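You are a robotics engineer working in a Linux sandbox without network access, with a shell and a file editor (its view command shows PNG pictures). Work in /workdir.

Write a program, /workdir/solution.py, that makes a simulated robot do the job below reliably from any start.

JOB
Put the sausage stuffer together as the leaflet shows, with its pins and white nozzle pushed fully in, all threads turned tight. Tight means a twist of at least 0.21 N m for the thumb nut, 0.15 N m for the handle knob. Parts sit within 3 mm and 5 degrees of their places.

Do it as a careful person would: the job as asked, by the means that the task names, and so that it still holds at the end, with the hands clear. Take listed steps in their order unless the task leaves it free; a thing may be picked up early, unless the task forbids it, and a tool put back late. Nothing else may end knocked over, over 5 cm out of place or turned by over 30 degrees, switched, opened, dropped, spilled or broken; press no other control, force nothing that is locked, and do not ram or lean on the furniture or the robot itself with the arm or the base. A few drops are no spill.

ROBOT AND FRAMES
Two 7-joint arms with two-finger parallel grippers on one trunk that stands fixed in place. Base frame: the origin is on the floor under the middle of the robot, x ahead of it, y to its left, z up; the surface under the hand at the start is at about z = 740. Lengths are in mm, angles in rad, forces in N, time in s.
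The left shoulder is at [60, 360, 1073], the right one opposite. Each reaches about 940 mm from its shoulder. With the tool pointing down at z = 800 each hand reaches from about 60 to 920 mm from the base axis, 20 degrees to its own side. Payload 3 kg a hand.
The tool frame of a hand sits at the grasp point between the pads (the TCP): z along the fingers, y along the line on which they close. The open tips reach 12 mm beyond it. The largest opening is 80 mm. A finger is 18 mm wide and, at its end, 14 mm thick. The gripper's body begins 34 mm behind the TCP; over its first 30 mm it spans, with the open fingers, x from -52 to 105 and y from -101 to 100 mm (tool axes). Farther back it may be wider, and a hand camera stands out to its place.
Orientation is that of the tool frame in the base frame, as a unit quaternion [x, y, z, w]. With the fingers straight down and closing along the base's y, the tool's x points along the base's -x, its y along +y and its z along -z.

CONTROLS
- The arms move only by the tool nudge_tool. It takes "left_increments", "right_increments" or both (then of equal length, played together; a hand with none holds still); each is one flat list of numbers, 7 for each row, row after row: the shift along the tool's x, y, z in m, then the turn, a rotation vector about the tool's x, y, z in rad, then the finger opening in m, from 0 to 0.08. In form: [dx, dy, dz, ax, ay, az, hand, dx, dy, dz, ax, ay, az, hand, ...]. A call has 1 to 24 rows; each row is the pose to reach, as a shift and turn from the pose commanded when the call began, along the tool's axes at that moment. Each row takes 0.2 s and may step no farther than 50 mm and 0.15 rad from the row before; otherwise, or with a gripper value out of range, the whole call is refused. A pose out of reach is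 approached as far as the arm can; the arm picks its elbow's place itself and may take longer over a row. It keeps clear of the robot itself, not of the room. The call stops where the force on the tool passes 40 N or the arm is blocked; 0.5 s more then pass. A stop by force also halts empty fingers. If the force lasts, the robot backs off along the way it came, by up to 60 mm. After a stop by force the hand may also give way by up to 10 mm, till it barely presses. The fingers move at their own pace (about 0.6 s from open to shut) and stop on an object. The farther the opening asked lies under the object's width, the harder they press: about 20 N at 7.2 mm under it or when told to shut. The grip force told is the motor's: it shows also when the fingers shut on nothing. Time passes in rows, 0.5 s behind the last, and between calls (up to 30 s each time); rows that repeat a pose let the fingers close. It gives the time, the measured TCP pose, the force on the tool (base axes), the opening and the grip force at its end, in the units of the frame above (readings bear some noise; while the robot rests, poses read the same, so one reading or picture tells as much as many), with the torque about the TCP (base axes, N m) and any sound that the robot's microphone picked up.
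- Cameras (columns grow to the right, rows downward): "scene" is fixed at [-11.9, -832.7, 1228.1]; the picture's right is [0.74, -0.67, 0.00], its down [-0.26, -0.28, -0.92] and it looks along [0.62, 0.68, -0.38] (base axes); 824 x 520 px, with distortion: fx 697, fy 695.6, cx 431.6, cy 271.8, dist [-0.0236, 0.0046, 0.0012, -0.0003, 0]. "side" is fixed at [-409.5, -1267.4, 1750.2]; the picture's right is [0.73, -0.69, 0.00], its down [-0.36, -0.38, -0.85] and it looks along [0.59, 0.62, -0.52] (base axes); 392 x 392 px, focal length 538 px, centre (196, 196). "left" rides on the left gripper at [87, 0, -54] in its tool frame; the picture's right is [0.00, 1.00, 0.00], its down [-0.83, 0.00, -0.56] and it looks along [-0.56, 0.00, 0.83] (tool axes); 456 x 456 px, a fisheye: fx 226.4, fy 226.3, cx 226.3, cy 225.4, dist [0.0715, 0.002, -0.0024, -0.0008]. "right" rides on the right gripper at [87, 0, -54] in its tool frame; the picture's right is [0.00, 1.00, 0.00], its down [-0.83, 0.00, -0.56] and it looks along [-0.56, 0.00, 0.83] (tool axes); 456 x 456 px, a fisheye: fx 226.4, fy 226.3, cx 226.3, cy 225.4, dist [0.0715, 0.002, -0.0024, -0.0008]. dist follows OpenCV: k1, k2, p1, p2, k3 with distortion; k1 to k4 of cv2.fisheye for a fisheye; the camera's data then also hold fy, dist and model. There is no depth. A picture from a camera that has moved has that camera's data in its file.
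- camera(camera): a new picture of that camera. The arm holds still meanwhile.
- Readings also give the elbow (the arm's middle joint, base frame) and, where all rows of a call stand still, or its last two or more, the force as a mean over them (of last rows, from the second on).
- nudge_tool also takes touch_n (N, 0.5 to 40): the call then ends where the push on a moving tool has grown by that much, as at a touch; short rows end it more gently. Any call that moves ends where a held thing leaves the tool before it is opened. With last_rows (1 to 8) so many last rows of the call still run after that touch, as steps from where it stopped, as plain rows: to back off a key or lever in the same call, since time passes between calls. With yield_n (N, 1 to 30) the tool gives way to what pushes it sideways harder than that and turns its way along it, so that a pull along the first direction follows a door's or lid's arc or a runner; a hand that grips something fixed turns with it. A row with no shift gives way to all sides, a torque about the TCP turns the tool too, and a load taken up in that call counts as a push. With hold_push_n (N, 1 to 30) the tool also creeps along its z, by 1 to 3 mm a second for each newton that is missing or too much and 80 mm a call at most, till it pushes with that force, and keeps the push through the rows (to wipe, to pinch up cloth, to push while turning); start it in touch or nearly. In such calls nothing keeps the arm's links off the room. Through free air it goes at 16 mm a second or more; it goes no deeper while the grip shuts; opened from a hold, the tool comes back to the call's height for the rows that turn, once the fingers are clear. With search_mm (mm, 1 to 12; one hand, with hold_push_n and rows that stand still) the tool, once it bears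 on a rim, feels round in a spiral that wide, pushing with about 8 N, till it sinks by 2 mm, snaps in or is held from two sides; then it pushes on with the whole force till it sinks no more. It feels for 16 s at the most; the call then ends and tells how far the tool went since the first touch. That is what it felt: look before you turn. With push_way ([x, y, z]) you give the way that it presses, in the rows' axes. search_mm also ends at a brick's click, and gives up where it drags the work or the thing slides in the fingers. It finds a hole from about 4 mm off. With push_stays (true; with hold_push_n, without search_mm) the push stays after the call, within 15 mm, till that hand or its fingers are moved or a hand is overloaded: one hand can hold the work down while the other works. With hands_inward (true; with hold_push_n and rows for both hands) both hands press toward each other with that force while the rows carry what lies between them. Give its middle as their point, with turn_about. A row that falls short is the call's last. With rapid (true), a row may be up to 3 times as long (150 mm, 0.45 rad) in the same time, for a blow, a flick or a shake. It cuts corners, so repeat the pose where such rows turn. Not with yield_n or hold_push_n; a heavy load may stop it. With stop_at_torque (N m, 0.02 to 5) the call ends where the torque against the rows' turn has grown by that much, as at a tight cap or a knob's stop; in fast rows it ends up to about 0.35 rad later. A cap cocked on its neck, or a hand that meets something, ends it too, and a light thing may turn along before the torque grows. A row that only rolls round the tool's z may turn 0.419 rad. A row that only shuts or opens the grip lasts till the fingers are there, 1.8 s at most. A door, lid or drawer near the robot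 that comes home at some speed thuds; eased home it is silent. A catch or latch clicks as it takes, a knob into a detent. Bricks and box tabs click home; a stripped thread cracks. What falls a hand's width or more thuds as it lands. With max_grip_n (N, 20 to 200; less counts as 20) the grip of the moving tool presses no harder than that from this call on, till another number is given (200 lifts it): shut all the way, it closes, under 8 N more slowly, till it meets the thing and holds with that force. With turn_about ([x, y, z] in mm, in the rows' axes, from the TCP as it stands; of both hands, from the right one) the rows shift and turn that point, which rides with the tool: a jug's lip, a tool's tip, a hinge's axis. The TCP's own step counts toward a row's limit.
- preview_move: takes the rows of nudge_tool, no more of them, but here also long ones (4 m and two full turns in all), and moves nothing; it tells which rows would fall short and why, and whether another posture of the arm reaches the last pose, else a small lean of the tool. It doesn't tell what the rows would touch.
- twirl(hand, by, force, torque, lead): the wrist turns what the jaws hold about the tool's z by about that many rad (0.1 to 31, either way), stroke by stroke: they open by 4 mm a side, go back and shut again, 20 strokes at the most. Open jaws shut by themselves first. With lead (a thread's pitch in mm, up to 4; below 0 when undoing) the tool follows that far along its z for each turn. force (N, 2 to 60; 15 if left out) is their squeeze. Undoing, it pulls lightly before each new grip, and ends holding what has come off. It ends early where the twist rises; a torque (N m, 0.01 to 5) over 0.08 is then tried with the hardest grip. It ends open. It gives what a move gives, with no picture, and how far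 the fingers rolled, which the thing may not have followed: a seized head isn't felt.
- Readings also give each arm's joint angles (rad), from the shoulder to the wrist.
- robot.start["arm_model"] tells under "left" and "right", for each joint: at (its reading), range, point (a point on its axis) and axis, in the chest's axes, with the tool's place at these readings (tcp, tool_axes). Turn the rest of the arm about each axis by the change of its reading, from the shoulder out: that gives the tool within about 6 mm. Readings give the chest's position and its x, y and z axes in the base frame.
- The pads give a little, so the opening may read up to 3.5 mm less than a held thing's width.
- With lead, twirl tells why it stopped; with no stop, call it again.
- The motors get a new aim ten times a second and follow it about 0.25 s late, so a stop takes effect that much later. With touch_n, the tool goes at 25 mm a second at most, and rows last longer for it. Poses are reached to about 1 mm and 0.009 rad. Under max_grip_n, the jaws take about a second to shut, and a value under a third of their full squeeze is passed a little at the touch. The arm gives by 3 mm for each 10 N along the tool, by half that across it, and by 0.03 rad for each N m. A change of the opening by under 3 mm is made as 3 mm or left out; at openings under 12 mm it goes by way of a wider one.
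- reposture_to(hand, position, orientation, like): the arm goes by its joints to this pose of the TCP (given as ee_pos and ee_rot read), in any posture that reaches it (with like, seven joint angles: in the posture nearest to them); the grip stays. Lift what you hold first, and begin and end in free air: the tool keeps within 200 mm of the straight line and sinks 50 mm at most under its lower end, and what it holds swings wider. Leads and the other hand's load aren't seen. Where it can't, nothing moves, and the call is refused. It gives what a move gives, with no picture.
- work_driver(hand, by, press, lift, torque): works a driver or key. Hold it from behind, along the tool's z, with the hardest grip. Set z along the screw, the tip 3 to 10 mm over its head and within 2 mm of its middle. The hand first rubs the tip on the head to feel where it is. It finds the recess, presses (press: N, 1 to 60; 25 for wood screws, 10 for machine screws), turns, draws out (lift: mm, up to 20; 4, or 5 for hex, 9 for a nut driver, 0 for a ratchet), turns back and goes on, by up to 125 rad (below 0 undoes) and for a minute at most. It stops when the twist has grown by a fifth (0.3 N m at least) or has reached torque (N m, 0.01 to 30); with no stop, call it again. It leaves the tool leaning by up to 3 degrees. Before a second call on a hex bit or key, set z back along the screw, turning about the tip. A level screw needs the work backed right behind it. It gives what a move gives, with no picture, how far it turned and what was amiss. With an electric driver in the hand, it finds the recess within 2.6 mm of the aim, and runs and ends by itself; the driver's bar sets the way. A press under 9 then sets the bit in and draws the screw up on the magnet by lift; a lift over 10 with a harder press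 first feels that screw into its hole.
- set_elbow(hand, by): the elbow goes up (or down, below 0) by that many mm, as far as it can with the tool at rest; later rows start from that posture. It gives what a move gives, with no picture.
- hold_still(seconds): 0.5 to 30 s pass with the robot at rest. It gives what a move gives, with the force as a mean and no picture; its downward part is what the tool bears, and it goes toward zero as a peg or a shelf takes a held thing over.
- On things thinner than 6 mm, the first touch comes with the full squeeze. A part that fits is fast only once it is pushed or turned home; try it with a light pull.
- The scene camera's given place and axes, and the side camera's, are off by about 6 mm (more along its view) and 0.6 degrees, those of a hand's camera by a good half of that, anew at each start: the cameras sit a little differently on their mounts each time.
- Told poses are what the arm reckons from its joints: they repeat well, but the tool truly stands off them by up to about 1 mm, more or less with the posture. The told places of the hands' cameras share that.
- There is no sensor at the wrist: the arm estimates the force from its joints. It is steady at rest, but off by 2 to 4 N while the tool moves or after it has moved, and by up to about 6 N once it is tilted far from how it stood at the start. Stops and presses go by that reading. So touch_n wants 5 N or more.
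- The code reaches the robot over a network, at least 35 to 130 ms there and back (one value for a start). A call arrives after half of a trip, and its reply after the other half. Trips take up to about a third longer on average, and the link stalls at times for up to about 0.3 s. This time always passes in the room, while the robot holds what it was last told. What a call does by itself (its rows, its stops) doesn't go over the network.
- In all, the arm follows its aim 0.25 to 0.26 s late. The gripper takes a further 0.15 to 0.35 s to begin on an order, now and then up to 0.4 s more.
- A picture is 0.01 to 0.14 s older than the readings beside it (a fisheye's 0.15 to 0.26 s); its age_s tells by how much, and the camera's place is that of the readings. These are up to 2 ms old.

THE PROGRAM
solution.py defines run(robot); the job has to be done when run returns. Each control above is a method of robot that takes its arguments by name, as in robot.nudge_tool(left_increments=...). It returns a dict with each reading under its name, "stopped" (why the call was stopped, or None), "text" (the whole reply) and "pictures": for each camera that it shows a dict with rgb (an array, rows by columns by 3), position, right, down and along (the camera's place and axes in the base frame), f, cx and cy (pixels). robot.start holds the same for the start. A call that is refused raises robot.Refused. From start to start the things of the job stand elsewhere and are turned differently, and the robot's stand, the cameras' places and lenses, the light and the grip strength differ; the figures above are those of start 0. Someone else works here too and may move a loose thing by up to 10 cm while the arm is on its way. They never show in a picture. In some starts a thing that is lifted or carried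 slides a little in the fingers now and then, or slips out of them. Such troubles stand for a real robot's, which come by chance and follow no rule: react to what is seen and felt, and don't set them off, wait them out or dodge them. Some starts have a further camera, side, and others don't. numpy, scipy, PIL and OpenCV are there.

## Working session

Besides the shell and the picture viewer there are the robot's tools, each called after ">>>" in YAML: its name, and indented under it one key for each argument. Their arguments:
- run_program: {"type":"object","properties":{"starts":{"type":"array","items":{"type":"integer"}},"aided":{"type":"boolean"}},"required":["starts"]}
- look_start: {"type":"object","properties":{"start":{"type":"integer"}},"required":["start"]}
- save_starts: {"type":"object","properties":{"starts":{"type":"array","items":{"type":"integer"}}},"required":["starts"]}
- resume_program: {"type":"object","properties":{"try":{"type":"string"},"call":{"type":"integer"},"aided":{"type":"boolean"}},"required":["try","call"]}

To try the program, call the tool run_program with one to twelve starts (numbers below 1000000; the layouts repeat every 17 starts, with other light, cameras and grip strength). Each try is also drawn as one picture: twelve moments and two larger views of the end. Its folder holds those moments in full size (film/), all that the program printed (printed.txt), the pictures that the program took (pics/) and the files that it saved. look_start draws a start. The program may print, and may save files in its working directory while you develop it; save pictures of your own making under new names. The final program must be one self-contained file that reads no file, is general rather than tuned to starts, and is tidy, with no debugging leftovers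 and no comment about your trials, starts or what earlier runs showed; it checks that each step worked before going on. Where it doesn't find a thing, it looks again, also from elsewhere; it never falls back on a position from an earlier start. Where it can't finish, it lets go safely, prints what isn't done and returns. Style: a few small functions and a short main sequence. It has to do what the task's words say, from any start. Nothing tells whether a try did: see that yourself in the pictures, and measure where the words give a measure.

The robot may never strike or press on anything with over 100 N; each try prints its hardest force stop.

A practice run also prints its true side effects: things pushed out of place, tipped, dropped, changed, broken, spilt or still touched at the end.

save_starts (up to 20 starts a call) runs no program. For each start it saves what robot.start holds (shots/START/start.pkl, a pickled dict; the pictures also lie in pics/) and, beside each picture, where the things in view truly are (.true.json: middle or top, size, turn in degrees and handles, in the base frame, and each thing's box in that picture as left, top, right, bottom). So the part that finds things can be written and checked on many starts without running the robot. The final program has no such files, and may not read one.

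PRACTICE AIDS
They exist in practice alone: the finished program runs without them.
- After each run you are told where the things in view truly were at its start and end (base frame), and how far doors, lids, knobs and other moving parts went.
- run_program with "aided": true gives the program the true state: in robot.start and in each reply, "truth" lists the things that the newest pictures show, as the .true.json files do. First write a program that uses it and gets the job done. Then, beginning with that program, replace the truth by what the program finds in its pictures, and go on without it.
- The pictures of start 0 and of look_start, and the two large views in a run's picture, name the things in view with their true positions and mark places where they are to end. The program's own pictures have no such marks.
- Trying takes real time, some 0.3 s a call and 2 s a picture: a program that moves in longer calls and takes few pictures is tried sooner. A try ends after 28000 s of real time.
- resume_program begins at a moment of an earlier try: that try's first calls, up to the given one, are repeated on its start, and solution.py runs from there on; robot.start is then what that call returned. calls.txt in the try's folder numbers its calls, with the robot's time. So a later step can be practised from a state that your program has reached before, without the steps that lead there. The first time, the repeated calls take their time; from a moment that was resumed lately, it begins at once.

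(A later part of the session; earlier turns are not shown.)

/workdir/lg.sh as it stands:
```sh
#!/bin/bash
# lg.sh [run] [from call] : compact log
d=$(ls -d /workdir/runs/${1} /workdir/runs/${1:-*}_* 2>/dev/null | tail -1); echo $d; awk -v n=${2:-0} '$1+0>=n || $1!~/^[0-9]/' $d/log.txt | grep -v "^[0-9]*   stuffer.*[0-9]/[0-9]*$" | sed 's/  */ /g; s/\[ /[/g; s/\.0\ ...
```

```bash
cd /workdir; ./lg.sh 069_start0 0 170 14; ./lg.sh 068_start0 0 170 6; ./lg.sh 069_start4 0 170 8; grep -n "search leaflet" runs/06[5-9]*/log.txt | cut -c1-170; cat src/c_vision.py
```

```text
/workdir/runs/069_start0
26 search leaflet False [0 0 0] up 1.00 0.00/0 col 0.19 
52 search leaflet True [964.4 -133.1 740] up 1.00 0.74/2405 col 0.71 
52 SURVEY done t 87/112 [1.2 -1.9 3.5 -0.1 -0.2 0] [-2.8 2 -4.8 0.2 -0.4 -0.2]
53 unwind left
57 locate barrel [-0.2 1 0 -0.3] 0.59/337 col 0.60 e [0 1 -1] t0
60 locate barrel [-0 0.3 0 0.4] 0.53/522 col 0.41 e [1 1 -1] t0
62 feel left -0 free F [-0.2 0.2 0]
64 take True width 4.0
68 DROP barrel [708.9 -448.6 783.2]
71 unwind right
97 search barrel False [767.9 -387.2 783.2] up 0.00 0.23/1199 col 0.04 e [-40 3 -0] t90
109 examine barrel True at [684.9 -346 777.4] tip 90 fill 0.12 0.54/1055 col 0.16 e [-1 1 -0] t90
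109 SURVEY done t 199/258 [1.2 -2.2 3.7 -0.1 -0.3 0] [-2.2 2.3 -4.3 0.1 -0.5 -0.2]
109 PLAN haul barrel right from [710 -400] hd 128 to [710 -460] up 0 tilts [22, 22] cost 4
/workdir/runs/068_start0
26 SURVEY done t 35/70 [1.3 -1.9 3.8 -0.1 -0.3 0] [-2.3 2.2 -4.2 0.1 -0.5 -0.2]
30 locate barrel [0.4 1.2 0 0.5] 0.60/337 col 0.63 e [0 1 -0] t0
33 locate barrel [0.3 0.5 0 -0.3] 0.62/523 col 0.39 e [1 1 -0] t0
35 feel left 0 free F [-0.3 0.7 0.4]
37 take True width 4.0
41 DROP barrel [709.3 -448.6 783.2]
/workdir/runs/069_start4
26 search leaflet False [0 0 0] up 1.00 0.00/0 col 0.06 
52 search leaflet True [855.8 -119.1 740] up 1.00 0.62/3260 col 0.71 
52 SURVEY done t 88/112 [-0.3 1.8 -1.9 0.6 0.1 -0.3] [2.9 -0.7 -5 -0.2 0.1 -0.2]
53 unwind left
57 locate plunger [-0.2 0.2 0 0] 0.80/313 col 0.84 e [1 1 0] t0
60 locate plunger [0.2 0 0 -0] 0.75/384 col 0.84 e [1 0 0] t0
62 feel left 0.6 free F [0.2 -1.9 0.2]
64 take True width 13.7
runs/065_start49/log.txt:1:29   search leaflet False [0.0 0.0 0.0] up 1.00 agr 0.00/0 col 0.07 
runs/065_start49/log.txt:2:55   search leaflet True [996.9  17.0 740.0] up 1.00 agr 0.79/2060 col 0.69 
runs/067_start51/log.txt:1:29   search leaflet False [0.0 0.0 0.0] up 1.00 agr 0.00/0 col 0.10 
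runs/067_start51/log.txt:2:55   search leaflet True [ 964.0 -132.5  740.0] up 1.00 agr 0.71/2340 col 0.71 
runs/067_start52/log.txt:1:29   search leaflet False [0.0 0.0 0.0] up 1.00 agr 0.00/0 col 0.06 
runs/067_start52/log.txt:2:55   search leaflet True [939.3 -74.7 740.0] up 1.00 agr 0.78/2225 col 0.66 
runs/067_start55/log.txt:1:27   search leaflet False [0.0 0.0 0.0] up 1.00 agr 0.00/0 col 0.06 
runs/067_start55/log.txt:2:53   search leaflet True [ 856.7 -119.7  740.0] up 1.00 agr 0.61/3242 col 0.70 
runs/069_start0/log.txt:1:26   search leaflet False [0.0 0.0 0.0] up 1.00 agr 0.00/0 col 0.19 
runs/069_start0/log.txt:2:52   search leaflet True [ 964.4 -133.1  740.0] up 1.00 agr 0.74/2405 col 0.71 
runs/069_start4/log.txt:1:26   search leaflet False [0.0 0.0 0.0] up 1.00 agr 0.00/0 col 0.06 
runs/069_start4/log.txt:2:52   search leaflet True [ 855.8 -119.1  740.0] up 1.00 agr 0.62/3260 col 0.71 


# ---------------------------------------------------------------- pictures

# Mean and spread of log red / green, log green / blue and log brightness, against the wood of the table.
PAINTS = {
    "red": ((0.8, -0.13, -0.9), (0.3, 0.1, 0.6)), "green": ((-0.72, 0.12, -0.75), (0.25, 0.13, 0.6)),
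    "blue": ((-0.6, -0.68, -0.55), (0.25, 0.2, 0.6)), "orange": ((0.45, 0.58, -0.45), (0.14, 0.3, 0.6)),
    "yellow": ((0.1, 0.88, -0.5), (0.1, 0.33, 0.6)), "brown": ((0.14, 0.01, -0.62), (0.055, 0.07, 0.35)),
    "white": ((-0.125, -0.2, 0.2), (0.05, 0.07, 0.4)), "black": ((-0.125, -0.215, -1.35), (0.08, 0.1, 0.6)),
    "paper": ((-0.1, -0.18, 0.1), (0.06, 0.07, 0.5)), "steel": ((-0.1, -0.17, -0.3), (0.06, 0.09, 0.9)),
    "metal": ((-0.1, -0.17, -0.3), (0.06, 0.09, 0.9)), "wood": ((0.085, 0.13, -0.2), (0.04, 0.06, 0.3)),
    "dark": ((-0.03, -0.08, -1.9), (0.16, 0.18, 0.55)), "table": ((0, 0, -0.15), (0.035, 0.05, 0.4)),
}


class View:
    """A picture of a hand's camera, taken at rest."""

    def __init__(self, arm, picture):
        self.arm, self.tool, self.opening, self.lens = arm, arm.pose, arm.width, picture
        self.hand = Model(*gripper_shapes(arm.width))
        self.rgb = picture["rgb"].astype(np.float32)
        axes = np.array([picture[k] for k in ("right", "down", "along")]).T
        self.told = twist([*picture["position"], *Rotation.from_matrix(axes).as_rotvec()])

    @property
    def frame(self):
        return self.told @ twist(self.arm.mount)

    def raw_tint(self):
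        return np.log(cv2.GaussianBlur(self.rgb, (0, 0), 0.7) + 6) @ np.float32([[1, 0, 1 / 3], [-1, 1, 1 / 3], [0, -1, 1 / 3]])

    def tint(self):
        tint = self.raw_tint() - self.arm.wood
        is_wood = (np.abs(tint) < (0.03, 0.04, 0.5)).all(2)
        return tint - np.float32([0, 0, np.median(np.r_[tint[is_wood, 2], np.zeros(3000)])])

    def silhouette(self, model, T, size, corner=0.0, zoom=1.0):
        mask, frame = np.zeros((size, size), np.float32), self.frame
        for points in np.split(apply(T, model.cloud), model.splits):
            rays = unit(points - frame[:3, 3]) @ frame[:3, :3]
            ahead = rays[:, 2] > 0.15
            if ahead.any():
                hull = points[ahead][cv2.convexHull(np.float32(rays[ahead, :2] / rays[ahead, 2:]), returnPoints=False)[:, 0]]
                outline = self.project(np.linspace(hull, np.roll(hull, -1, 0), 6, False, axis=1)).reshape(-1, 2)
                cv2.fillPoly(mask, [(8 * zoom * (outline - corner)).astype(np.int32)], 1, shift=3)
        return mask

    def unexplained(self, things):
        """1 for the pixels that show neither the hand nor one of these things."""
        size = self.rgb.shape[0]
        mask = cv2.circle(np.zeros((size, size), np.float32), (size // 2, size // 2), int(0.56 * size), 1, -1)
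        for model, T in [(self.hand, self.tool), *((t.model, t.pose) for t in things)]:
            mask *= 1 - self.silhouette(model, T, size)
        return cv2.erode(mask, np.ones((3, 3)))

    def project(self, points):
        frame = self.frame
        q = (points - frame[:3, 3]) @ frame[:3, :3]
        r = np.hypot(q[..., 0], q[..., 1]) + 1e-9
        angle = np.arctan2(r, q[..., 2])
        bent = angle * np.polyval([*self.lens["dist"][::-1], 1], angle ** 2) / r
        return q[..., :2] * bent[..., None] * [self.lens["f"], self.lens["fy"]] + [self.lens["cx"], self.lens["cy"]]

    def likeness(self, points, paint):
        return likeness(sample(self.tint, self.project(points)[None]), paint)[0]

    def sees(self, points, things):
        eye, size = self.frame[:3, 3], self.rgb.shape[0]
        px = self.project(points) - size / 2
        free = (np.abs(px).max(1) < 0.48 * size) & (np.hypot(*px.T) < 0.55 * size)
        rays = unit(points - eye)
        for T, model in [(self.tool, self.hand), *((t.pose, t.model) for t in things)]:
            middle = apply(T, model.middle) - eye
            near = free & (middle @ middle - (rays @ middle) ** 2 < (model.radius + 5) ** 2)
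            if near.any():
                free[near] = ~model.hides(apply(inv(T), eye), apply(inv(T), points[near]))
        return free

    def edges(self, points, tangents, reach):
        """The strongest edge within reach pixels of each point: its place, its normal and its contrast."""
        px = self.project(points)
        along = unit(self.project(points + 0.1 * tangents) - px)
        normal = along[:, ::-1] * [1, -1]
        s = np.arange(-np.ceil(reach) - 1, np.ceil(reach) + 1.1, 0.5)
        line = px[:, None] + s[:, None] * normal[:, None]
        profile = sum(sample(self.rgb, line + k * along[:, None], cv2.INTER_CUBIC) for k in (-1, 0, 1)) / 3
        contrast = norm(profile[:, 3:-1] - profile[:, 1:-3], axis=2)
        light = np.maximum(profile, 0) ** 2.2
        slope = norm(light[:, 2:] - light[:, :-2], axis=2)
        a, b, c = slope[:, :-2], slope[:, 1:-1], slope[:, 2:]
        contrast *= (b >= a) & (b >= c)
        best = np.argmax(contrast * np.exp(-(s[2:-2] / reach) ** 2), 1)
        a, b, c, contrast = (v[np.arange(len(px)), best] for v in (a, b, c, contrast))
        offset = s[2:-2][best] + 0.25 * np.clip((c - a) / np.maximum(2 * b - a - c, 1e-6), -1, 1)
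        return px + offset[:, None] * normal, normal, contrast

    def pad_edges(self):
        """The borders of the black finger pads: points and tangents."""
        lines = [((8.4, 9.6, -4), (0, 0, 11.5)), ((-6.5, 9.1, -6.3), (13, 0, 0)), ((8.4, 3, 9.2), (0, 4, 0)), ((-9, 2, -6.3), (0, 4, 0))]
        marks = np.array([[np.add(start, (0, self.opening / 2, 0)) + k * np.array(along), along]
                          for start, along in lines for k in np.linspace(0, 1, 8)])
        marks = np.vstack([marks, marks * [1, -1, 1]])
        return apply(self.tool, marks[:, 0]), unit(marks[:, 1]) @ self.tool[:3, :3].T

    def hits(self, points, tangents, within):
        """For each point, from 0 to 1, whether an edge runs right under it."""
        found, _, contrast = self.edges(points, tangents, 2.8 * within)
        return np.clip(contrast / 10, 0, 1) * np.exp(-(norm(found - self.project(points), axis=1) / within) ** 2)


def hiders(things, eye, points):
    return [t for t in things if t.model.hides(apply(inv(t.pose), eye), apply(inv(t.pose), points)).any()]


def likeness(tint, paint):
    """How near a tint comes to the paint, from 0 to 1."""
    mean, spread = np.float32(PAINTS[paint])
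    return np.exp(-0.5 * (((tint - mean) / spread) ** 2).sum(-1))


def sample(image, pixels, how=cv2.INTER_LINEAR):
    return cv2.remap(image, pixels.astype(np.float32), None, how)


FLAT = (6, 6, 0, 0, 0, 4)
CLOSING_IN = (8, 5, 3, 2, 1.5, 1.2)


def visible_outline(view, thing, things):
    """The edge points of a thing that the view shows, in the thing's frame, about two pixels apart."""
    T = thing.pose
    eye = apply(inv(T), view.frame[:3, 3])
    points, tangents = thing.model.outline(eye, max(round(norm(eye - thing.model.middle) / 55) / 2, 1))
    placed = apply(T, points)
    keep = view.sees(placed, things) & (placed[:, 2] > TABLE + 2.5)
    return points[keep], tangents[keep] @ T[:3, :3].T


def jogged(T, v):
    """A pose shifted, and turned on the spot, along the room's axes."""
    return pose(T[:3, 3]) @ twist(v) @ shifted(T, -T[:3, 3])


def fit(views, loose, things, reaches=(4, 3, 2, 1.5, 1.2), mounts=()):
    """Moves things, and camera mounts, till the model's edges lie on the pictures' edges.

    loose gives for each thing how far it may be off: three shifts and three turns, along the tool's axes if it
    is held, along its own if it sits on something, else along the room's."""
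    if not loose and not mounts:
        return
    starts = [(thing, thing.place) for thing in loose]
    spread = np.concatenate([np.r_[s[:3], np.radians(s[3:])] for s in loose.values()] + [[3, 3, 3, 0.006, 0.006, 0.006]] * len(mounts))
    x = np.concatenate([np.zeros(6 * len(loose))] + [arm.mount for arm in mounts])
    free = np.flatnonzero(spread)

    def adopt(values):
        values = values.reshape(-1, 6)
        for (thing, start), v in zip(starts, values):
            thing.place = twist(v) @ start if isinstance(thing.on, Arm) else start @ twist(v) if thing.on else jogged(start, v)
        for arm, v in zip(mounts, values[len(starts):]):
            arm.mount = v.copy()

    def misses(values):
        adopt(values)
        return np.concatenate([((view.project(apply(thing.pose, points)) - found) * normal).sum(1)
                               for view, thing, points, found, normal, _ in marks])

    for reach in reaches:
        marks = [(view, Thing(None, pose()), view.pad_edges()[0], *view.edges(*view.pad_edges(), reach))
                 for view in views if view.arm in mounts]
        for view, thing in itertools.product(views, things):
            if any(thing.rides(other) for other in loose):
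                points, tangents = visible_outline(view, thing, things)
                if len(points):
                    marks.append((view, thing, points, *view.edges(apply(thing.pose, points), tangents, reach)))
        if not marks:
            return
        strength = np.clip(np.concatenate([m[-1] for m in marks]) / 12, 0, 1) ** 2
        miss = misses(x)
        J = np.stack([(misses(x + 1e-4 * spread * (np.arange(len(x)) == i)) - miss) / 1e-4 for i in free], 1)
        step = np.zeros(len(free))
        for _ in range(8):
            weight = strength / (1 + ((miss + J @ step) / (0.35 * reach)) ** 2) ** 2
            step = -np.linalg.solve(J.T @ (J * weight[:, None]) + np.eye(len(free)), J.T @ (weight * miss) + x[free] / spread[free])
        x[free] += step * spread[free]
        adopt(x)


def agreement(views, thing, things, within=0.9):
    """The share of the thing's outline that has an edge right under it, and how many points that rests on."""
    hit, length, count = 0, 1e-9, 0
    for view in views:
        points, tangents = visible_outline(view, thing, things)
        if len(points):
            points = apply(thing.pose, points)
            lengths = norm(view.project(points + tangents) - view.project(points), axis=1)
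            lengths *= norm(apply(thing.pose, thing.model.middle) - view.frame[:3, 3])
            hit, length, count = hit + view.hits(points, tangents, within) @ lengths, length + lengths.sum(), count + len(points)
    return hit / length, count


# ---------------------------------------------------------------- finding things

CELL, LEVEL = 4.0, 8.0
LEDGES = (0, 16, 32, 56, 128, 176)  # heights at which a part may come to lie
TABLE_AREA = np.array([[280, -720], [1120, 480]])


def finer(grid):
    return cv2.resize(grid, None, fx=3, fy=3)


class Colours:
    """How well the paints suit the space over an area of the table, level by level, in all views together."""

    def __init__(self, views, known, area):
        coarse = np.stack(np.meshgrid(*(np.arange(*ends, 3 * CELL) for ends in area.T), indexing="ij"), -1)
        masks = [view.unexplained(known) for view in views]

        @functools.cache
        def images(paint):
            return [np.dstack([likeness(view.tint, paint) * mask, mask]) for view, mask in zip(views, masks)]

        @functools.cache
        def layer(paint, level):
            points = np.dstack([coarse, np.full(coarse.shape[:2], TABLE + (level + 0.5) * LEVEL)])
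            total = sum(sample(image, finer(view.project(points))) for view, image in zip(views, images(paint)))
            return np.pad(total[..., 0] / np.maximum(total[..., 1], 1), 80)

        self.grid, self.layer = finer(coarse), layer

    def mean(self, paint, points):
        """The mean over these points, for every shift of them over the area."""
        cells, (n, m) = np.c_[np.round(points[:, :2] / CELL) + 80, (points[:, 2] - TABLE) // LEVEL].astype(int), self.grid.shape[:2]
        cells = cells[cells[:, 2] >= 0]
        return sum(self.layer(paint, level)[i:i + n, j:j + m] for i, j, level in cells) / max(len(cells), 1)

    def peaks(self, probes, T):
        """The best places for these probes, turned as in T, with their scores."""
        score = np.mean([self.mean(paint, apply(T, inside)) - self.mean(paint, apply(T, around)) for paint, inside, around in probes], 0)
        cells = np.argwhere((score == cv2.dilate(score, np.ones((9, 9)))) & (score > 0.5 * score.max()))
        return [(score[i, j], shifted(T, [*self.grid[i, j], 0])) for i, j in cells]


def guesses(thing, colours, rest, painted):
    """Poses at which the colours suit a thing in this rest, judged by some paints of it and its riders."""
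    probes = [t.model.probes(rest @ inv(thing.pose) @ t.pose, paint) for t, paint in painted]
    turns = turnings(thing.kind, rest, int(np.clip(700 / thing.model.radius, 3, 10)))
    return [(score, T @ rest) for turned in turns for score, T in colours.peaks(probes, turned @ inv(rest))]


def colouring(views, thing, things, paint=None):
    """How well a paint of the thing shows where it is thought to be, and the share of it that the best view has in sight."""
    paint = paint or thing.model.paints[0]
    inside = apply(thing.pose, thing.model.painting(paint)[0])
    others = [t for t in things if t is not thing and t is not thing.on]
    seen = [view.likeness(inside, paint)[view.sees(inside, others)] for view in views]
    return np.concatenate([*seen, [0]]).mean(), max(map(len, seen)) / len(inside)


def evidence(views, group, things, within=1.0):
    """How strongly the pictures' edges speak for these things being where they are thought to be."""
    share, count = np.array([agreement(views, t, things, within) for t in group]).T
    return (share - 0.2) @ count / (count.sum() + 200) ** 0.5


def try_places(thing, places, views, things, within=1.0):
    """Leaves the thing at the one of these places that suits the edges best, among those that have its colour."""
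    def rating(place):
        thing.place = place
        return evidence(views, [thing], things, within), max(colouring(views, thing, things, paint)[0] for paint in thing.model.paints)

    edges, colours = np.array([rating(place) for place in places]).T
    thing.place = places[np.argmax(np.where(colours > 0.65 * colours.max() - 0.1, edges * (0.5 + colours), -np.inf))]


def find(thing, views, things):
    """Searches the table for a thing that rests in its usual way, and leaves it at the best place."""
    group = [thing] + [t for t in things if t is not thing and t.rides(thing) and t.kind != "column"]
    others = [t for t in things if not t.rides(thing)]
    reaches = np.geomspace(max(6, thing.model.radius / 25), 1.5, 5)

    def rated(guess, reaches=()):
        thing.put(guess[1])
        nearest = sorted(views, key=lambda view: norm(view.frame[:2, 3] - guess[1][:2, 3]))[:4]
        fit(nearest, {thing: FLAT}, things, reaches)
        return guess[0], thing.pose, guess[0] * evidence(nearest, group, things, 1 if len(reaches) else 2)

    best = guesses(thing, Colours(views, others, TABLE_AREA), rests(thing.kind)[0], [(t, t.model.paints[0]) for t in group])
    best = [guess for guess in sorted(best, key=lambda guess: -guess[0])[:200] if gap_to(others, thing.model, guess[1], 0) > -4]
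    best = sorted((rated(guess) for guess in best[:50] if guess[0] > 0.7 * best[0][0]), key=lambda guess: -guess[2])
    thing.put(max((rated(guess, reaches) for guess in best[:8]), key=lambda guess: guess[2], default=(0, thing.pose))[1])
    fit(views, {thing: FLAT}, things, (2, 1.5))


def lookalikes(part, things):
    """The other things that have a colour like one of the part's."""
    return [t for t in things if t is not part and any(
        a == "paper" or likeness(np.float32(PAINTS[a][0]), b) > 0.1 for a in t.model.paints for b in part.model.paints)]


def fallen_guesses(part, views, things, area):
    """Poses in any rest, on the table or on other things, at which the colours suit the part; the likeliest first.
    The leaflet's pictures do not count."""
    colours, others = Colours(views, lookalikes(part, things), area), [t for t in things if t is not part]
    to_leaflet = inv(next(t for t in things if t.kind == "leaflet").pose)
    ways = [shifted(rest, height * UP) for rest in rests(part.kind) for height in LEDGES]
    found = (guess for way in ways for guess in guesses(part, colours, way, [(part, paint) for paint in part.model.paints]))
    for _, T in sorted(found, key=lambda guess: -guess[0] / np.hypot(300, norm((guess[1] - part.pose)[:2, 3])))[:2000]:
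        x, y, _ = apply(to_leaflet @ T, part.model.middle)
        is_borne = -7 < gap_to(others, part.model, T, 12) < (np.inf if clearance(part.model, T) < 1 else 12)
        if is_borne and (abs(x) > 215 + part.model.radius or y < -105):
            yield T


class Cutout:
    """The stretch of a view round a part: from -1 to 1, whether a pixel has the part's colours; 0 where that says nothing."""
    SIZE, PLAY = 150, 5

    def __init__(self, view, part, things):
        eye, middle, cloud = view.frame[:3, 3], apply(part.pose, part.model.middle), apply(part.pose, part.model.cloud)
        half = view.lens["f"] * np.arctan((1.2 * part.model.radius + 12) / norm(middle - eye))
        self.view, self.model, self.frame = view, part.model, (self.SIZE, view.project(middle) - half, self.SIZE / 2 / half)
        pixels = np.dstack(np.indices([self.SIZE + 2 * self.PLAY] * 2)[::-1] - self.PLAY) / self.frame[2] + self.frame[1]
        pieces = [t.reduced([shape]) for t in things if t is not part for _, shape in t.model.solids]
        in_front = hiders(pieces, eye, np.maximum(cloud + 8 * UP, [-np.inf, -np.inf, TABLE + 22]))
        tint = sample(view.tint, pixels)
        own = np.max([likeness(tint, paint) for paint in part.model.paints], 0)
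        self.mask = sample(view.unexplained(lookalikes(part, things) + in_front), pixels)
        self.image = np.tanh(np.log((own + 1e-9) / (likeness(tint, "table") + 0.1))) * self.mask
        self.toll = ((np.indices([2 * self.PLAY + 1] * 2) - self.PLAY) ** 2).sum(0) / (25 * self.frame[2]) ** 2

    def cover(self, T):
        """How much of the colours the part's silhouette takes in, given a little play, and how much it might."""
        shadow = self.view.silhouette(self.model, T, *self.frame)
        area = (shadow * self.mask[self.PLAY:-self.PLAY, self.PLAY:-self.PLAY]).sum()
        return (cv2.matchTemplate(self.image, shadow, cv2.TM_CCORR) - area * self.toll).max(), area


def climb(rating, T, middle, axes):
    """Shifts a pose, and turns it about a middle, in ever smaller steps while its rating grows."""
    best, scale = rating(T), 1
    for _ in range(80):
        steps = [sign * scale * (4 if axis < 3 else 0.15) * np.eye(6)[axis] for axis in axes for sign in (-1, 1)]
        score, P = max(((rating(P), P) for P in (jogged(T @ pose(middle), v) @ pose(-middle) for v in steps)), key=lambda pair: pair[0])
        best, T, scale = (score, P, scale) if score > best else (best, T, scale / 2)
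        if scale < 0.05:
            break
    return best, T


def match(part, views, things):
    """Leaves a fallen part as its silhouette and its edges suit close views best. Returns how well its colours fill it."""
    model, others, middle = part.model, [t for t in things if t is not part], apply(part.pose, part.model.middle)[:2]
    poses = list(itertools.islice(fallen_guesses(part, views, things, np.array([middle - 50, middle + 50])), 400)) or [part.pose]
    part.put(poses[0])
    cutouts = [Cutout(view, part, things) for view in views]

    def cover(T):
        return sum(cutout.cover(T)[0] for cutout in cutouts)

    def rated(T, axes, loose):
        score, T = climb(cover, T, model.middle, axes)
        part.put(T)
        fit(views, {part: loose}, things, CLOSING_IN[2:])
        return score * (1 + 0.3 * agreement(views, part, things, 1.5)[0]), part.pose

    ways = collections.defaultdict(list)
    for T in sorted(poses, key=cover, reverse=True):
        ways[round(T[2, 2], 2), clearance(model, T) < 1].append(T)
    found = [rated(T, (0, 1, 5), FLAT) for (_, on_table), best in ways.items() for T in best[:3 * on_table]]
    for T in [T for best in ways.values() for T in best[:2] if gap_to(others, model, T, 12) < 12]:
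        score, T = rated(T, range(6), (3, 3, 3, 3, 3, 3))
        found += [(score / 1.05, T)] * bool(clearance(model, T) > -3 and -6 < gap_to(others, model, T, 5) < 5)
    part.put(max(found, key=lambda pair: pair[0], default=(0, poses[0]))[1])
    covered, area = np.sum([cutout.cover(part.pose) for cutout in cutouts], 0)
    return covered / (area + 300)


def trace(part, views, things):
    """Leaves a part that mirrors its surroundings as it is, or in the rest near there that suits the edges best."""
    def rated(T, reaches):
        part.put(T)
        fit(views, {part: FLAT}, things, reaches)
        return evidence(views, [part], things, reaches[-1] / 2), part.pose

    best = rated(part.pose, CLOSING_IN)
    for _ in range(3):
        spot = pose(apply(best[1], part.model.middle * UP) * [1, 1, 0], heading(best[1][:, 2]) + 90)
        rough = [rated(spot @ T, (30, 22, 15, 10)) for rest in rests(part.kind) for T in turnings(part.kind, rest, 20)]
        fine = [rated(T, CLOSING_IN) for _, T in sorted(rough, key=lambda pair: -pair[0])[:10]]
        best = max([best, *fine], key=lambda pair: pair[0])
    part.put(best[1])


def table_tint(views):
    points = np.array(list(itertools.product(range(500, 900, 10), range(-550, 350, 10), [TABLE])))
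    return np.median(np.vstack([sample(view.raw_tint(), view.project(points[view.sees(points, [])])[None])[0] for view in views]), 0)


def find_pads(views):
    """Sets the mount of these views' camera roughly, by where the black finger pads stand out."""
    view, brightness = views[0], np.mean([view.raw_tint()[..., 2] for view in views], 0)

    def contrast(shift):
        view.arm.mount = np.r_[shift, 0.0, 0.0, 0.0]
        borders = view.project(view.pad_edges()[0]).reshape(2, -1, 2)
        out = 3 * unit(borders - borders.mean(1, keepdims=True))
        return (sample(brightness, borders + out) - sample(brightness, borders - out)).mean() - (norm(shift) / 40) ** 2

    contrast(max(itertools.product(np.arange(-12, 13, 1.2), np.arange(-12, 13, 1.2), range(-18, 19, 3)), key=contrast))
```

```bash
cd /workdir; cat src/f_plan.py
```

```text
# ---------------------------------------------------------------- planning

Hold = collections.namedtuple("Hold", "cost arm grip place tool")
Move = collections.namedtuple("Move", "cost part pick put seat")
Drag = collections.namedtuple("Drag", "cost thing arm tool opening shift slack")
Haul = collections.namedtuple("Haul", "cost part pick path place")
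Strokes = collections.namedtuple("Strokes", "cost arm tool sweep steady")
MIDDLE = np.array([560, 0, TABLE])  # where both hands reach
DETOUR = 100  # the cost of having to put a part down once more


def cheapest(options):
    return min((o for o in options if o and o[0] < np.inf), key=lambda o: o[0], default=None)


def discomfort(bench, arm, poses, opening, ignore=(), limit=np.inf):
    """The cost of going through these poses; infinite where the arm would not reach or would touch something."""
    cost = max(arm.effort(T, bench.leeway) for T in poses)
    for T in poses:
        room = bench.room(arm, T, opening, ignore, 20) if cost < limit else 0
        cost += (40 / room - 2) / len(poses) if room >= (1 if bench.leeway > 0 else 3) else np.inf
    return cost


def lifting(T, way=UP):
    return [shifted(T, way * height) for height in (0, 25, 50)]


def holds(bench, part, place, pairs, motion=lifting, leans=(0,)):
    """For each pair of an arm and a grip that can, the easiest way to go through a motion with the part at a place."""
    spins = [place @ pose(yaw=yaw) for yaw in range(0, 360, PERIODS.get(part.kind, 15))]
    for arm, grip in pairs:
        best = Hold(np.inf, arm, grip, None, None)
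        options = [(P, P @ grip.tool @ pose(pitch=lean), lean) for P in spins for lean in leans if (P @ grip.tool)[2, 2] < -0.4]
        for P, T, lean in sorted(options, key=lambda option: abs(option[2]) + arm.effort(option[1], bench.leeway)):
            cost = abs(lean) + discomfort(bench, arm, motion(T), grip.opening, [part], best.cost - abs(lean))
            best = Hold(cost, arm, grip, P, T) if cost < best.cost else best
        if best.cost < np.inf:
            yield best


def best_of(found, count):
    return sorted(found, key=lambda hold: hold.cost + hold.grip.cost)[:count]


def pairs_of(found):
    return {(hold.arm, hold.grip): hold for hold in found}


def pick_holds(bench, part, place=None, pairs=None, leans=(0,)):
    """The holds in which the part can be taken up, if nothing is over it."""
    place, usual = part.pose if place is None else place, GRIPS[part.kind] + SPARE_GRIPS.get(part.kind, [])
    gaps = [gap_round(bench, part, shifted(place, UP * height), 4) for height in range(0, 60, 10)]
    if min(gaps) > gaps[0] - 2:
        yield from holds(bench, part, place, itertools.product(bench.arms, usual) if pairs is None else pairs, leans=leans)


def seat_holds(bench, seat):
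    place = bench.base.pose @ seat.place

    def motion(T):
        poses = [shifted(T, place[:3, 2] * left) for left in np.linspace(seat.short, seat.stroke + 12, 3)]
        return poses + [poses[0] @ pose(yaw=yaw) for yaw in (30, 60) if seat.torque]

    meant = bench.with_things([Thing(t.kind, t.ideal, t.on) if t.done else t for t in bench.things])
    return holds(meant, Thing(seat.kind, place), place, itertools.product(bench.arms, GRIPS[seat.kind]), motion)


def push_hold(bench, seat):
    place = bench.base.pose @ seat.place
    found = holds(bench, bench.seated(seat) or Thing(seat.kind, place), place, itertools.product(bench.arms, PUSH_GRIPS[seat.kind]))
    return cheapest(hold._replace(cost=hold.cost + hold.grip.cost) for hold in found)


def poke(bench, seat):
    """The easiest way for the closed fingers to meet the head of a pin, when the barrel leaves no room to grip it."""
    place = bench.base.pose @ seat.place
    way = -place[:3, 2]

    def option(arm, yaw, tilt):
        T = tool_pose((0, 0, 0), heading(way) + yaw, tilt)
        tips = apply(T, list(itertools.product((-9, 9), (-12, 12), [12])))
        T = shifted(T, apply(place, 30 * UP) - tips[tips @ way > (tips @ way).max() - 1].mean(0))
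        poses = [shifted(T, -25 * way + 30 * UP), shifted(T, -25 * way), shifted(T, 3 * way)]
        return Hold(discomfort(bench, arm, poses, 0, [bench.seated(seat)]), arm, None, place, T)

    return cheapest(option(arm, yaw + 90 - 90 * np.sign(tilt), tilt)
                    for arm in bench.arms for yaw in range(-75, 76, 15) for tilt in (25, 35, 45, -45, -55, -65))


def strokes(bench, seat):
    """How a nut is turned, or the knob while the other hand steadies the handle."""
    base, right, left = bench.base.pose, *bench.arms

    def option(arm, yaw, sweep, steady=None):
        T = base @ seat.place @ tool_pose(21 * UP, yaw)
        poses = [shifted(T, 45 * UP)] + [T @ pose(yaw=yaw) for yaw in np.linspace(0, sweep, 7)]
        cost = 90 / sweep + discomfort(bench, arm, poses, 40, [bench.seated(seat)])
        if steady:
            cost += discomfort(bench, steady[0], [steady[1], steady[1] @ pose(-45 * UP)], 44, bench.all("handle"))
            cost += np.inf if norm(arm.forearm(T)[:, None] - steady[0].forearm(steady[1]), axis=2).min() < 160 else 0
        return Strokes(cost, arm, T, sweep, steady)

    if seat.kind == "nut":
        return cheapest(option(arm, yaw, sweep) for arm in bench.arms for yaw in np.arange(0, 360, 22.5) for sweep in (135, 90))
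    return cheapest(option(arm, end + yaw, sweep, (other, base @ pose(yaw=end) @ tool_pose((43, 0, 219), 180, 67)))
                    for arm, other in ((right, left), (left, right)) for end in (0, 180)
                    for yaw, sweep in ((45, 90), (45, 45), (22.5, 45), (0, 45)))


def is_open(bench, seat):
    """Whether the hands can do all that this seat needs."""
    return any(seat_holds(bench, seat)) and (seat.kind != "pin" or push_hold(bench, seat)) and (not seat.torque or strokes(bench, seat))


def stages(bench, base_pose):
    """Each seat that is still empty, with the bench as it will be at its turn, less the loose parts."""
    base, placed = Thing("base", base_pose), []
    for seat in SEATS:
        if not bench.seated(seat):
            yield seat, bench.with_things([base, *placed, *bench.all("holder"), *bench.all("leaflet")])
        placed.append(Thing(seat.kind, seat.place, base))


def stage_of(bench, part):
    return next(stage for stage in stages(bench, bench.base.pose) if stage[0].kind == part.kind)


def direct(bench, part, seat):
    puts = pairs_of(seat_holds(bench, seat))
    return cheapest(Move(pick.cost + pick.grip.cost + puts[key].cost, part, pick, puts[key], seat)
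                    for key, pick in pairs_of(pick_holds(bench, part, pairs=puts)).items())


def free_spots(bench, part, away):
    """Places on the table that are clear of other things, and well away from some points; the best first."""
    reach = part.model.half.min()
    spots = np.array(list(itertools.product(np.arange(bench.edge + reach + 20, 800, 25), range(-600, 310, 25), [TABLE + 10])))
    gaps = [t.model.distance(apply(inv(t.pose), spots)) - (30 if t.model.half[2] > 40 else 0) for t in bench.things if t is not part]
    gaps = np.min(gaps + [norm(spots[:, :2] - point[:2], axis=1) - 190 for point in away], 0) - reach
    merit = np.where(gaps > 18, np.minimum(gaps, 90) - 0.1 * norm(spots - MIDDLE, axis=1), -np.inf)
    while merit.max() > -np.inf:
        spot = spots[merit.argmax()]
        merit[norm(spots - spot, axis=1) < 55] = -np.inf
        yield spot * [1, 1, 0]


def gap_round(bench, thing, place, most):
    """How near the thing would come to others at this place."""
    return gap_to([t for t in bench.things if not t.rides(thing) and t is not thing.on], thing.model, place, most)


def lies_free(bench, part, place, gap=18):
    return apply(place, part.model.cloud)[:, 0].min() > bench.edge and gap_round(bench, part, place, gap) >= gap


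def turning_holds(bench, part, rank):
    """The ways of holding the part in which it can be set down in a more usual rest than this one."""
    bare, middle = bench.with_things([Thing("base", pose())]), MIDDLE * [1, 1, 0]
    places = [shifted(T, middle) for rest in rests(part.kind)[:rank] for T in turnings(part.kind, rest, 90)]
    return pairs_of(hold for place in places for hold in pick_holds(bare, part, place, leans=(0, 13)))


def transfer(bench, part, away=(), held=None):
    """A move of the part to a place on the table from which it can go to its seat, or that is a step towards that."""
    (seat, later), now = stage_of(bench, part), rest_of(part.kind, part.pose)
    goals = [pairs_of(seat_holds(later, seat))] + [turning_holds(bench, part, rank + 1) for rank in range(now)]
    picks, both = pairs_of([held] if held else best_of(pick_holds(bench, part), 12)), later.with_things(later.things + bench.loose())

    def move_to(place, rank):
        leans = (0, 13, -13, 26, -26) if held else (0,) if rank == now else (0, 13)
        puts = pairs_of(holds(bench, part, place, picks, lambda T: lifting(shifted(T, UP * (3 if held else 0))), leans))
        move = cheapest(Move(put.cost + put.grip.cost + picks[key].cost, part, picks[key], put, None) for key, put in puts.items())
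        onward = (hold.cost + hold.grip.cost + goals[rank][hold.arm, hold.grip].cost for hold in pick_holds(both, part, place, goals[rank]))
        return move and move._replace(cost=move.cost + 2 * DETOUR * rank + min(onward, default=DETOUR + norm(place[:3, 3] - MIDDLE) / 10))

    moves, spots = [], list(itertools.islice(free_spots(bench, part, away), 60 * bool(picks)))
    for rank, rest in enumerate(rests(part.kind)[:now + 1]):
        for spot in spots if rank == now or held or picks.keys() & turning_holds(bench, part, rank + 1).keys() else ():
            places = [shifted(T, spot) for T in turnings(part.kind, rest, 30)]
            moves.append(cheapest(move_to(place, rank) for place in places if lies_free(bench, part, place)))
            if sum(move.cost < 2 * DETOUR * rank + 45 for move in moves if move) >= 3:
                return cheapest(moves)
    return cheapest(moves)


def drag(bench, thing, contact, shift, slack, tilts=(0,), ignore=()):
    """The easiest way for closed fingers to come down at the contact, take up the slack and push the thing by the shift."""
    def option(arm, T):
        cost = discomfort(bench, arm, lifting(T), 0, ignore)
        cost += discomfort(bench, arm, [shifted(T, k * (shift + slack * unit(shift))) for k in (0.5, 1)], 0, [thing], 50 - cost)
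        return Drag(cost, thing, arm, T, 0, shift, slack)

    return cheapest(option(arm, tool_pose(contact + UP * abs(tilt) / 10, heading(shift) + yaw, tilt))
                    for arm in bench.arms for yaw in range(0, 360, 15) for tilt in tilts)


def slide(bench, part, hold, shift):
    """The move that slides a part by the shift in this hold."""
    poses = [shifted(hold.tool, shift / 2), *lifting(shifted(hold.tool, shift))]
    cost = hold.cost + hold.grip.cost + discomfort(bench, hold.arm, poses, hold.grip.opening, [part])
    return Drag(cost, part, hold.arm, hold.tool, hold.grip.opening, shift, 0)


def drag_free(bench, part, depth):
    """The first of so many drags that take a low part to where a hand can grip it."""
    later, others = stage_of(bench, part)[1], [t for t in bench.things if t is not part]
    middle, top = apply(part.pose, part.model.middle), apply(part.pose, part.model.cloud)[:, 2].max()
    gap = gap_round(bench, part, part.pose, 8) - 2
    pinches = best_of(holds(bench, part, part.pose, itertools.product(bench.arms, SLIDE_GRIPS.get(part.kind, []))), 6)

    def option(way, length):
        places = [shifted(part.pose, k * length * way) for k in (0.3, 0.6, 0.8, 1)]
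        if min(gap_round(bench, part, P, 6) for P in places) >= gap and (depth > 1 or all(any(pick_holds(later, part, P)) for P in places[2:])):
            behind = next(k for k in range(200) if part.model.distance(apply(inv(part.pose), [middle - k * way]))[0] > 28)
            contacts = [[*(middle - behind * way)[:2], TABLE + height] for height in (15, 31) if TABLE + height < top + 8]
            move = (cheapest(slide(bench, part, hold, length * way) for hold in pinches)
                    or cheapest(drag(bench, part, contact, length * way, 15, (0, 15, 28, -16, -28)) for contact in contacts))
            moved = Thing(part.kind, places[-1])
            return move and (depth == 1 or drag_free(bench.with_things(others + [moved]), moved, depth - 1)) and move

    for length in (35, 55, 80, 110, 145) if part.on is None and top < TABLE + 50 else ():
        move = cheapest(option(pose(yaw=heading(part.pose[:, 0]) + yaw)[:3, 0], length) for yaw in range(0, 360, 18))
        if move:
            return move


def haul(bench, part, usable, shift, turn, share=1):
    """The move that shifts and turns a part while it stays on the table. The hand makes a share of the turn."""
    steps = np.linspace(0, 1, 7)
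    places = [jogged(part.pose, k * np.r_[shift, turn]) for k in steps]
    places = [shifted(P, -clearance(part.model, P) * UP) for P in places]
    gap = gap_round(bench, part, part.pose, 6) - 1

    def path(T):
        return [jogged(T, [*(P @ inv(part.pose) @ T - T)[:3, 3], *k * share * turn]) for k, P in zip(steps, places)]

    if lies_free(bench, part, places[-1], 8) and all(gap_round(bench, part, P, 6) >= gap for P in places):
        found = holds(bench, part, part.pose, itertools.product(bench.arms, usable), lambda T: lifting(T, -T[:3, 2]) + path(T))
        return cheapest(Haul(hold.cost + 30 * (1 - share), part, hold, path(hold.tool), places[-1]) for hold in found)


def raising(bench, part):
    """The move that tips a lying part up on its foot, which may slip meanwhile."""
    axis, usable = part.pose[:3, 2], TOPPLED[part.kind]
    return cheapest(haul(bench, part, usable.raising, slip * unit(axis * [1, 1, 0]), unit(np.cross(axis, UP)) * np.arccos(axis[2]), share)
                    for share in usable.shares for slip in (-20, 50, 120))


def stand_up(bench, part):
    """The move that stands a heavy part up, or that slides it to where that can be done."""
    others, middle = [t for t in bench.things if t is not part], part.model.middle * UP
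    changes = itertools.product(range(-240, 61, 60), range(-180, 181, 60), np.radians(range(-135, 136, 45)))

    def slides():
        for x, y, yaw in sorted(changes, key=lambda v: norm(np.multiply(v, [1, 1, 80]))):
            arc = apply(part.pose, middle) - apply(jogged(part.pose, [0, 0, 0, 0, 0, yaw]), middle)
            move = haul(bench, part, TOPPLED[part.kind].sliding, arc + [x, y, 0], yaw * UP)
            moved = move and Thing(part.kind, move.place)
            yield move and raising(bench.with_things(others + [moved]), moved) and move

    return raising(bench, part) or next(filter(None, slides()), None)


def in_the_way(bench, point, possible):
    """The loose part near a point that keeps something from being possible."""
    near = sorted(bench.loose(), key=lambda t: t.model.distance(apply(inv(t.pose), [point + UP * 60]))[0])[:6]
    for count in range(len(near)):
        for blocker in near[count:]:
            if possible(bench.with_things([t for t in bench.things if t is not blocker and t not in near[:count]])):
                return blocker


def put_aside(bench, part, away, depth=3):
    """A move that takes the part away from these points, or that makes it possible to pick it."""
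    if part and depth:
        return transfer(bench, part, away) or put_aside(
            bench, in_the_way(bench, part.pose[:3, 3], lambda fewer: part in fewer.things and any(pick_holds(fewer, part))),
            [*away, part.pose[:3, 3]], depth - 1) or drag_free(bench, part, 1) or drag_free(bench, part, 2)


def toppled_move(bench):
    """A move that gets a heavy part that has fallen over nearer to standing again."""
    for part in bench.loose():
        if part.kind in TOPPLED and abs(part.pose[2, 2]) < 0.5:
            at = apply(part.pose, part.model.middle)
            return stand_up(bench, part) or put_aside(
                bench, in_the_way(bench, at, lambda fewer: part in fewer.things and stand_up(fewer, part)), [at])


def base_move(bench):
    """If some seat is out of reach: a move that clears the base's way, or the drag by its ring to a better place."""
    base = bench.base
    fixed = bench.with_things([t for t in bench.things if t not in bench.loose()])
    for shift in sorted(map(np.array, itertools.product(range(-270, 91, 30), range(-210, 211, 30), [0])), key=norm):
        path = [shifted(base.pose, k * shift) for k in np.linspace(0.25, 1, 4)]
        if shift.any() and (path[-1][0, 3] < bench.edge + 75 or min(gap_round(fixed, base, P, 12) for P in path) < 12):
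            continue
        contact = base.pose[:3, 3] + 24 * unit(shift) + UP * 29.5
        dragging = functools.partial(drag, thing=base, contact=contact, shift=shift, slack=12, ignore=[base])
        if (not shift.any() or dragging(fixed)) and all(is_open(later, seat) for seat, later in stages(fixed, path[-1])):
            if not shift.any():
                return None
            blocker = next((t for t in bench.loose() if min(t.model.gap(base.model, inv(t.pose) @ P, 20) for P in path) < 20), None)
            blocker = blocker or not dragging(bench) and in_the_way(bench, contact, dragging)
            move = put_aside(bench, blocker, [P[:3, 3] for P in path]) if blocker else dragging(bench)
            if move:
                return move


def early_move(bench):
    """A move that rescues a part which the growing stuffer would hem in."""
    for part in bench.loose():
        if not any(pick_holds(stage_of(bench, part)[1], part)):
            move = put_aside(bench, part, [bench.base.pose[:3, 3]])
            if move:
                return move


def hand_over(bench, part):
    """The part's transfer; where the room for a good one is lacking, a move that makes such room."""
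    def is_good(move):
        return move and move.cost < DETOUR

    move = transfer(bench, part)
    if move and not is_good(move) and rest_of(part.kind, part.pose) == 0:
        blocker = in_the_way(bench, MIDDLE, lambda fewer: part in fewer.things and is_good(transfer(fewer, part)))
        return put_aside(bench, blocker, [MIDDLE]) or move
    return move


def seat_move(bench, seat):
    """The move that fills the seat, or one that prepares for that."""
    parts, middle = [t for t in bench.loose() if t.kind == seat.kind], bench.base.pose[:3, 3]
    if not is_open(bench, seat):
        place = (bench.base.pose @ seat.place)[:3, 3]
        return put_aside(bench, in_the_way(bench, place, lambda fewer: is_open(fewer, seat)), [middle, place])
    return (cheapest(direct(bench, part, seat) for part in parts) or cheapest(hand_over(bench, part) for part in parts)
            or cheapest(put_aside(bench, part, [middle]) for part in parts))


def next_move(bench, seat):
    move = toppled_move(bench) or base_move(bench) or early_move(bench) or seat_move(bench, seat)
    if not move:
        raise bench.stuck("no way to bring the %s to its place" % seat.kind)
    return move
```

```bash
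cd /workdir; cat src/e_grips.py; ./lg.sh 069_start4 0 190 200 | tail -32
```

```text
# ---------------------------------------------------------------- how parts are held and where they go

class Grip:
    """The tool's pose in the part's frame, the part's width there, and how little this grip is liked."""

    def __init__(self, tool, width, cost=0.0, spare=24):
        self.tool, self.width, self.cost, self.opening = tool, width, cost, min(max(width + spare, 30), 80)


def grips(at, yaws, tilts, width, frame=np.eye(4), cost=0):
    """Grips at a point of a part that stands, or that lies as in frame; the first tilt is the best."""
    return [Grip(inv(frame) @ tool_pose(at, yaw, tilt), width, cost + abs(tilt - tilts[0]) / 8) for yaw in yaws for tilt in tilts]


def fallen_grips(kind, rest, along, width, tilts=(-50,), yaws=(-90,), off=(0, 0)):
    """Grips on a part that lies in an unusual rest, at a point along its axis or so far aside of and above that.
    From a flat grip, tipping the hand over turns the part by a quarter."""
    T = rests(kind)[rest]
    _, y, z = apply(T, UP * along)
    return grips((off[0], y, max(z + off[1], TABLE + 15.5)), yaws, tilts, width, T, 6)


def head_grips(width):
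    """Grips from all sides on a nut or the knob, by which it is turned over step by step."""
    return [Grip(tool_pose((0, 0, 15 if abs(tilt) < 100 else 7.5), 0, tilt) @ pose(-4 * UP), width, 3)
            for tilt in (-25, 25, 40, -50, 70, -70, 90, -90, 130, 155, 180)]


def low_grips(places, width, leans):
    """Grips along a flat part with the fingertips just over the table. The hand may lean sideways to reach farther."""
    found = []
    for x, yaw, tilt, lean in itertools.product(places, (0, 180), (0, 20, -20), leans):
        T = tool_pose((x, 0, 0), yaw, tilt) @ pose((0, 0.35 * lean, 0), roll=lean)
        lowest = apply(T, hand_model(width + 16).cloud)[:, 2].min()
        found.append(Grip(shifted(T, UP * (1.2 - lowest)), width, abs(lean) + abs(tilt) / 8, 16))
    return found


GRIPS = {
    "yellow nozzle": grips((0, 0, 86), [0], (0, -20, 20), 14.5) + grips((0, 0, 75), [0], (40, -40), 16, cost=4)
    + fallen_grips("yellow nozzle", 1, 75, 16),
    "column": grips((0, 0, 145), [0], (0, 15, -15), 14) + grips((0, 0, 145), [90], (0, 15, -15), 20)
    + fallen_grips("column", 1, 143, 20) + fallen_grips("column", 2, 143, 14),
    "pin": grips((0, -26, 8.5), [90], (24, 29), 18, LYING),
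    "barrel": [g for a in (0, 15, 30) for side in (-1, 1)
               for g in grips(apply(pose(yaw=a * side), (0, -41.5, 88)), [a * side + 90 - 90 * side], (0, 15, -15), 3)],
    "white nozzle": grips((0, -60, 2.5), [90], (0, 10), 20.5, LYING) + grips((0, -46, 3.5), [90], (22,), 21.5, LYING, 2),
    "plunger": grips((0, 0, 188), [0], (0, -20), 14),
    "cover": grips((0, 0, 28), [0], (-50, -46, -54), 30),
    "bar": grips((38, 0, 13.5), [0], (0,), 32),
    "nut": grips((0, 0, 15), [0], (0,), 30),
    "handle": grips((0, 0, 14), [0], (0,), 26),
    "knob": grips((0, 0, 18), [0], (0,), 26.5),
}
# Grips that serve only to move a part on the table or to turn it over.
SPARE_GRIPS = {
    "pin": grips((0, -17, 6), [90, -90], (0,), 18, LYING) + grips((0, -17, 8.5), [90, -90], (-25,), 18, LYING)
    + grips((0, 0, 7.5), [0, 180], (0, 15), 59, LYING, 8) + fallen_grips("pin", 1, 14, 18) + fallen_grips("pin", 1, 2, 18, (0,)),
    "column": fallen_grips("column", 1, 75, 20, (0, 20, -20)) + fallen_grips("column", 2, 75, 14, (0, 20, -20)),
    "yellow nozzle": fallen_grips("yellow nozzle", 1, 50, 19.5, (0, 20, -20)),
    "white nozzle": grips((0, -50, 2.5), [-90], (0,), 21, LYING),
    "cover": grips((0, 0, 26), [0], (0, -25), 30),
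    "bar": grips((0, 0, 14), [0], (0,), 32),
    "nut": head_grips(30),
    "knob": head_grips(26.5),
    "handle": grips((0, 0, 16), [0], (-25, 25), 26),
}
# Grips for sliding a long part over the table.
SLIDE_GRIPS = {"bar": low_grips((45, 70, 92), 32, (0, 5, -5, 8, -8)), "handle": low_grips((0, 30), 26, (0, 7, -7, 12, -12))}
# For a heavy part that has fallen over: grips for sliding it, grips for standing it up, and the share of its turn that
# the hand then makes; by the rest it swings in the fingers.
Toppled = collections.namedtuple("Toppled", "sliding raising shares")
TOPPLED = {
    "plunger": Toppled(*(fallen_grips("plunger", 1, along, 14, (0, -20), [-90]) + fallen_grips("plunger", 1, along, 14, (0, 20), [90])
                         for along in (90, 180)), (0.3, 0)),
    "barrel": Toppled([g for rest, side in ((2, 1), (3, -1)) for tilt, yaw in ((22, 90), (-22, -90))
                       for g in fallen_grips("barrel", rest, 24.5, 29, [tilt], [side * yaw + 90], (58 * side, -25))],
                      [g for rest in (2, 3) for side in (-1, 1) for g in fallen_grips("barrel", rest, 109, 3, off=(41.5 * side, 0))],
                      (1, 0.85, 0.7)),
}
# Grips for pushing a part home that is already in its hole.
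PUSH_GRIPS = {"pin": grips((0, -29, 4), [90], (33, 28), 18, LYING), "white nozzle": GRIPS["white nozzle"]}

# A part goes onto its host against its own z, over the stroke. Within the slack of home, it has passed all that can
# stop it. Some are let go short of home, to be pushed or screwed on.
Seat = collections.namedtuple("Seat", "kind host place stroke slack short torque", defaults=(0, 0))
SEATS = [
    Seat("yellow nozzle", None, pose((67.4, 50, 16)), 29, 10),
    *(Seat("column", None, pose((x, 0, 16)), 40, 8) for x in (-88, 88)),
    *(Seat("pin", None, pose((x, -10.6, 40.5)) @ LYING, 32, 5, 7) for x in (-88, 88)),
    Seat("barrel", None, pose((0, -0.5, 16)), 20, 5),
    Seat("white nozzle", "barrel", pose((0, -47.5, 40.5)) @ LYING, 25, 5, 1.5),
    Seat("plunger", "barrel", pose((0, 0, 20)), 111, 6),
    Seat("cover", "plunger", pose((0, 0, 123)), 117, 5),
    Seat("bar", "plunger", pose((0, 0, 166)), 74, 5),
    *(Seat("nut", "column", pose((x, 0, 178)), 14, 3.5, 7, 0.21) for x in (-88, 88)),
    Seat("handle", "plunger", pose((0, 0, 210)), 30, 5),
    Seat("knob", "plunger", pose((0, 0, 226)), 14, 3.5, 7, 0.15),
]
PITCH = 1.25
155 SURVEY done t 270/271 [-0.4 1.9 -1.6 0.5 0.1 -0.2] [2.8 -0.7 -5.2 -0.3 0.1 -0.2]
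155 RECOVERED plunger up 1.00 e [1 0 0] t0
159 locate barrel [0.3 0.9 0 0.1] 0.64/398 col 0.61 e [0 0 -1] t0
162 locate barrel [-0.4 -0 0 0.4] 0.50/607 col 0.65 e [0 0 -1] t0
164 feel left -0.4 free F [0.6 -1.7 0.1]
166 take True width 3.6
171 DROP barrel [498 -599.3 783.2]
172 TROUBLE no free way for the right arm
173 TROUBLE no free way for the right arm
174 TROUBLE no free way for the right arm
174 GAVE UP
175 Traceback (most recent call last):
 File "solution.py", line 2116, in run
 try: globals().get('experiment',_run)(R)
 ~~~~~~~~~~~~~~~~~~~~~~~~~~~~~~~~^^^
 File "solution.py", line 2156, in experiment
 let_go(b)
 ~~~~~~^^^
 File "solution.py", line 1920, in let_go
 bench.park(arm)
 ~~~~~~~~~~^^^^^
 File "solution.py", line 950, in park
 self.travel(arm, arm.home)
 ~~~~~~~~~~~^^^^^^^^^^^^^^^
 File "solution.py", line 946, in travel
 arm.move(*self.route(arm, goal), step=25 if self.load(arm) else 40)
 ~~~~~~~~~~^^^^^^^^^^^
 File "solution.py", line 942, in route
 raise Trouble("no free way for the %s arm" % arm.side)
<run_path>.Trouble: no free way for the right arm

175 END t 303/301 cpu 53 mem 279
```

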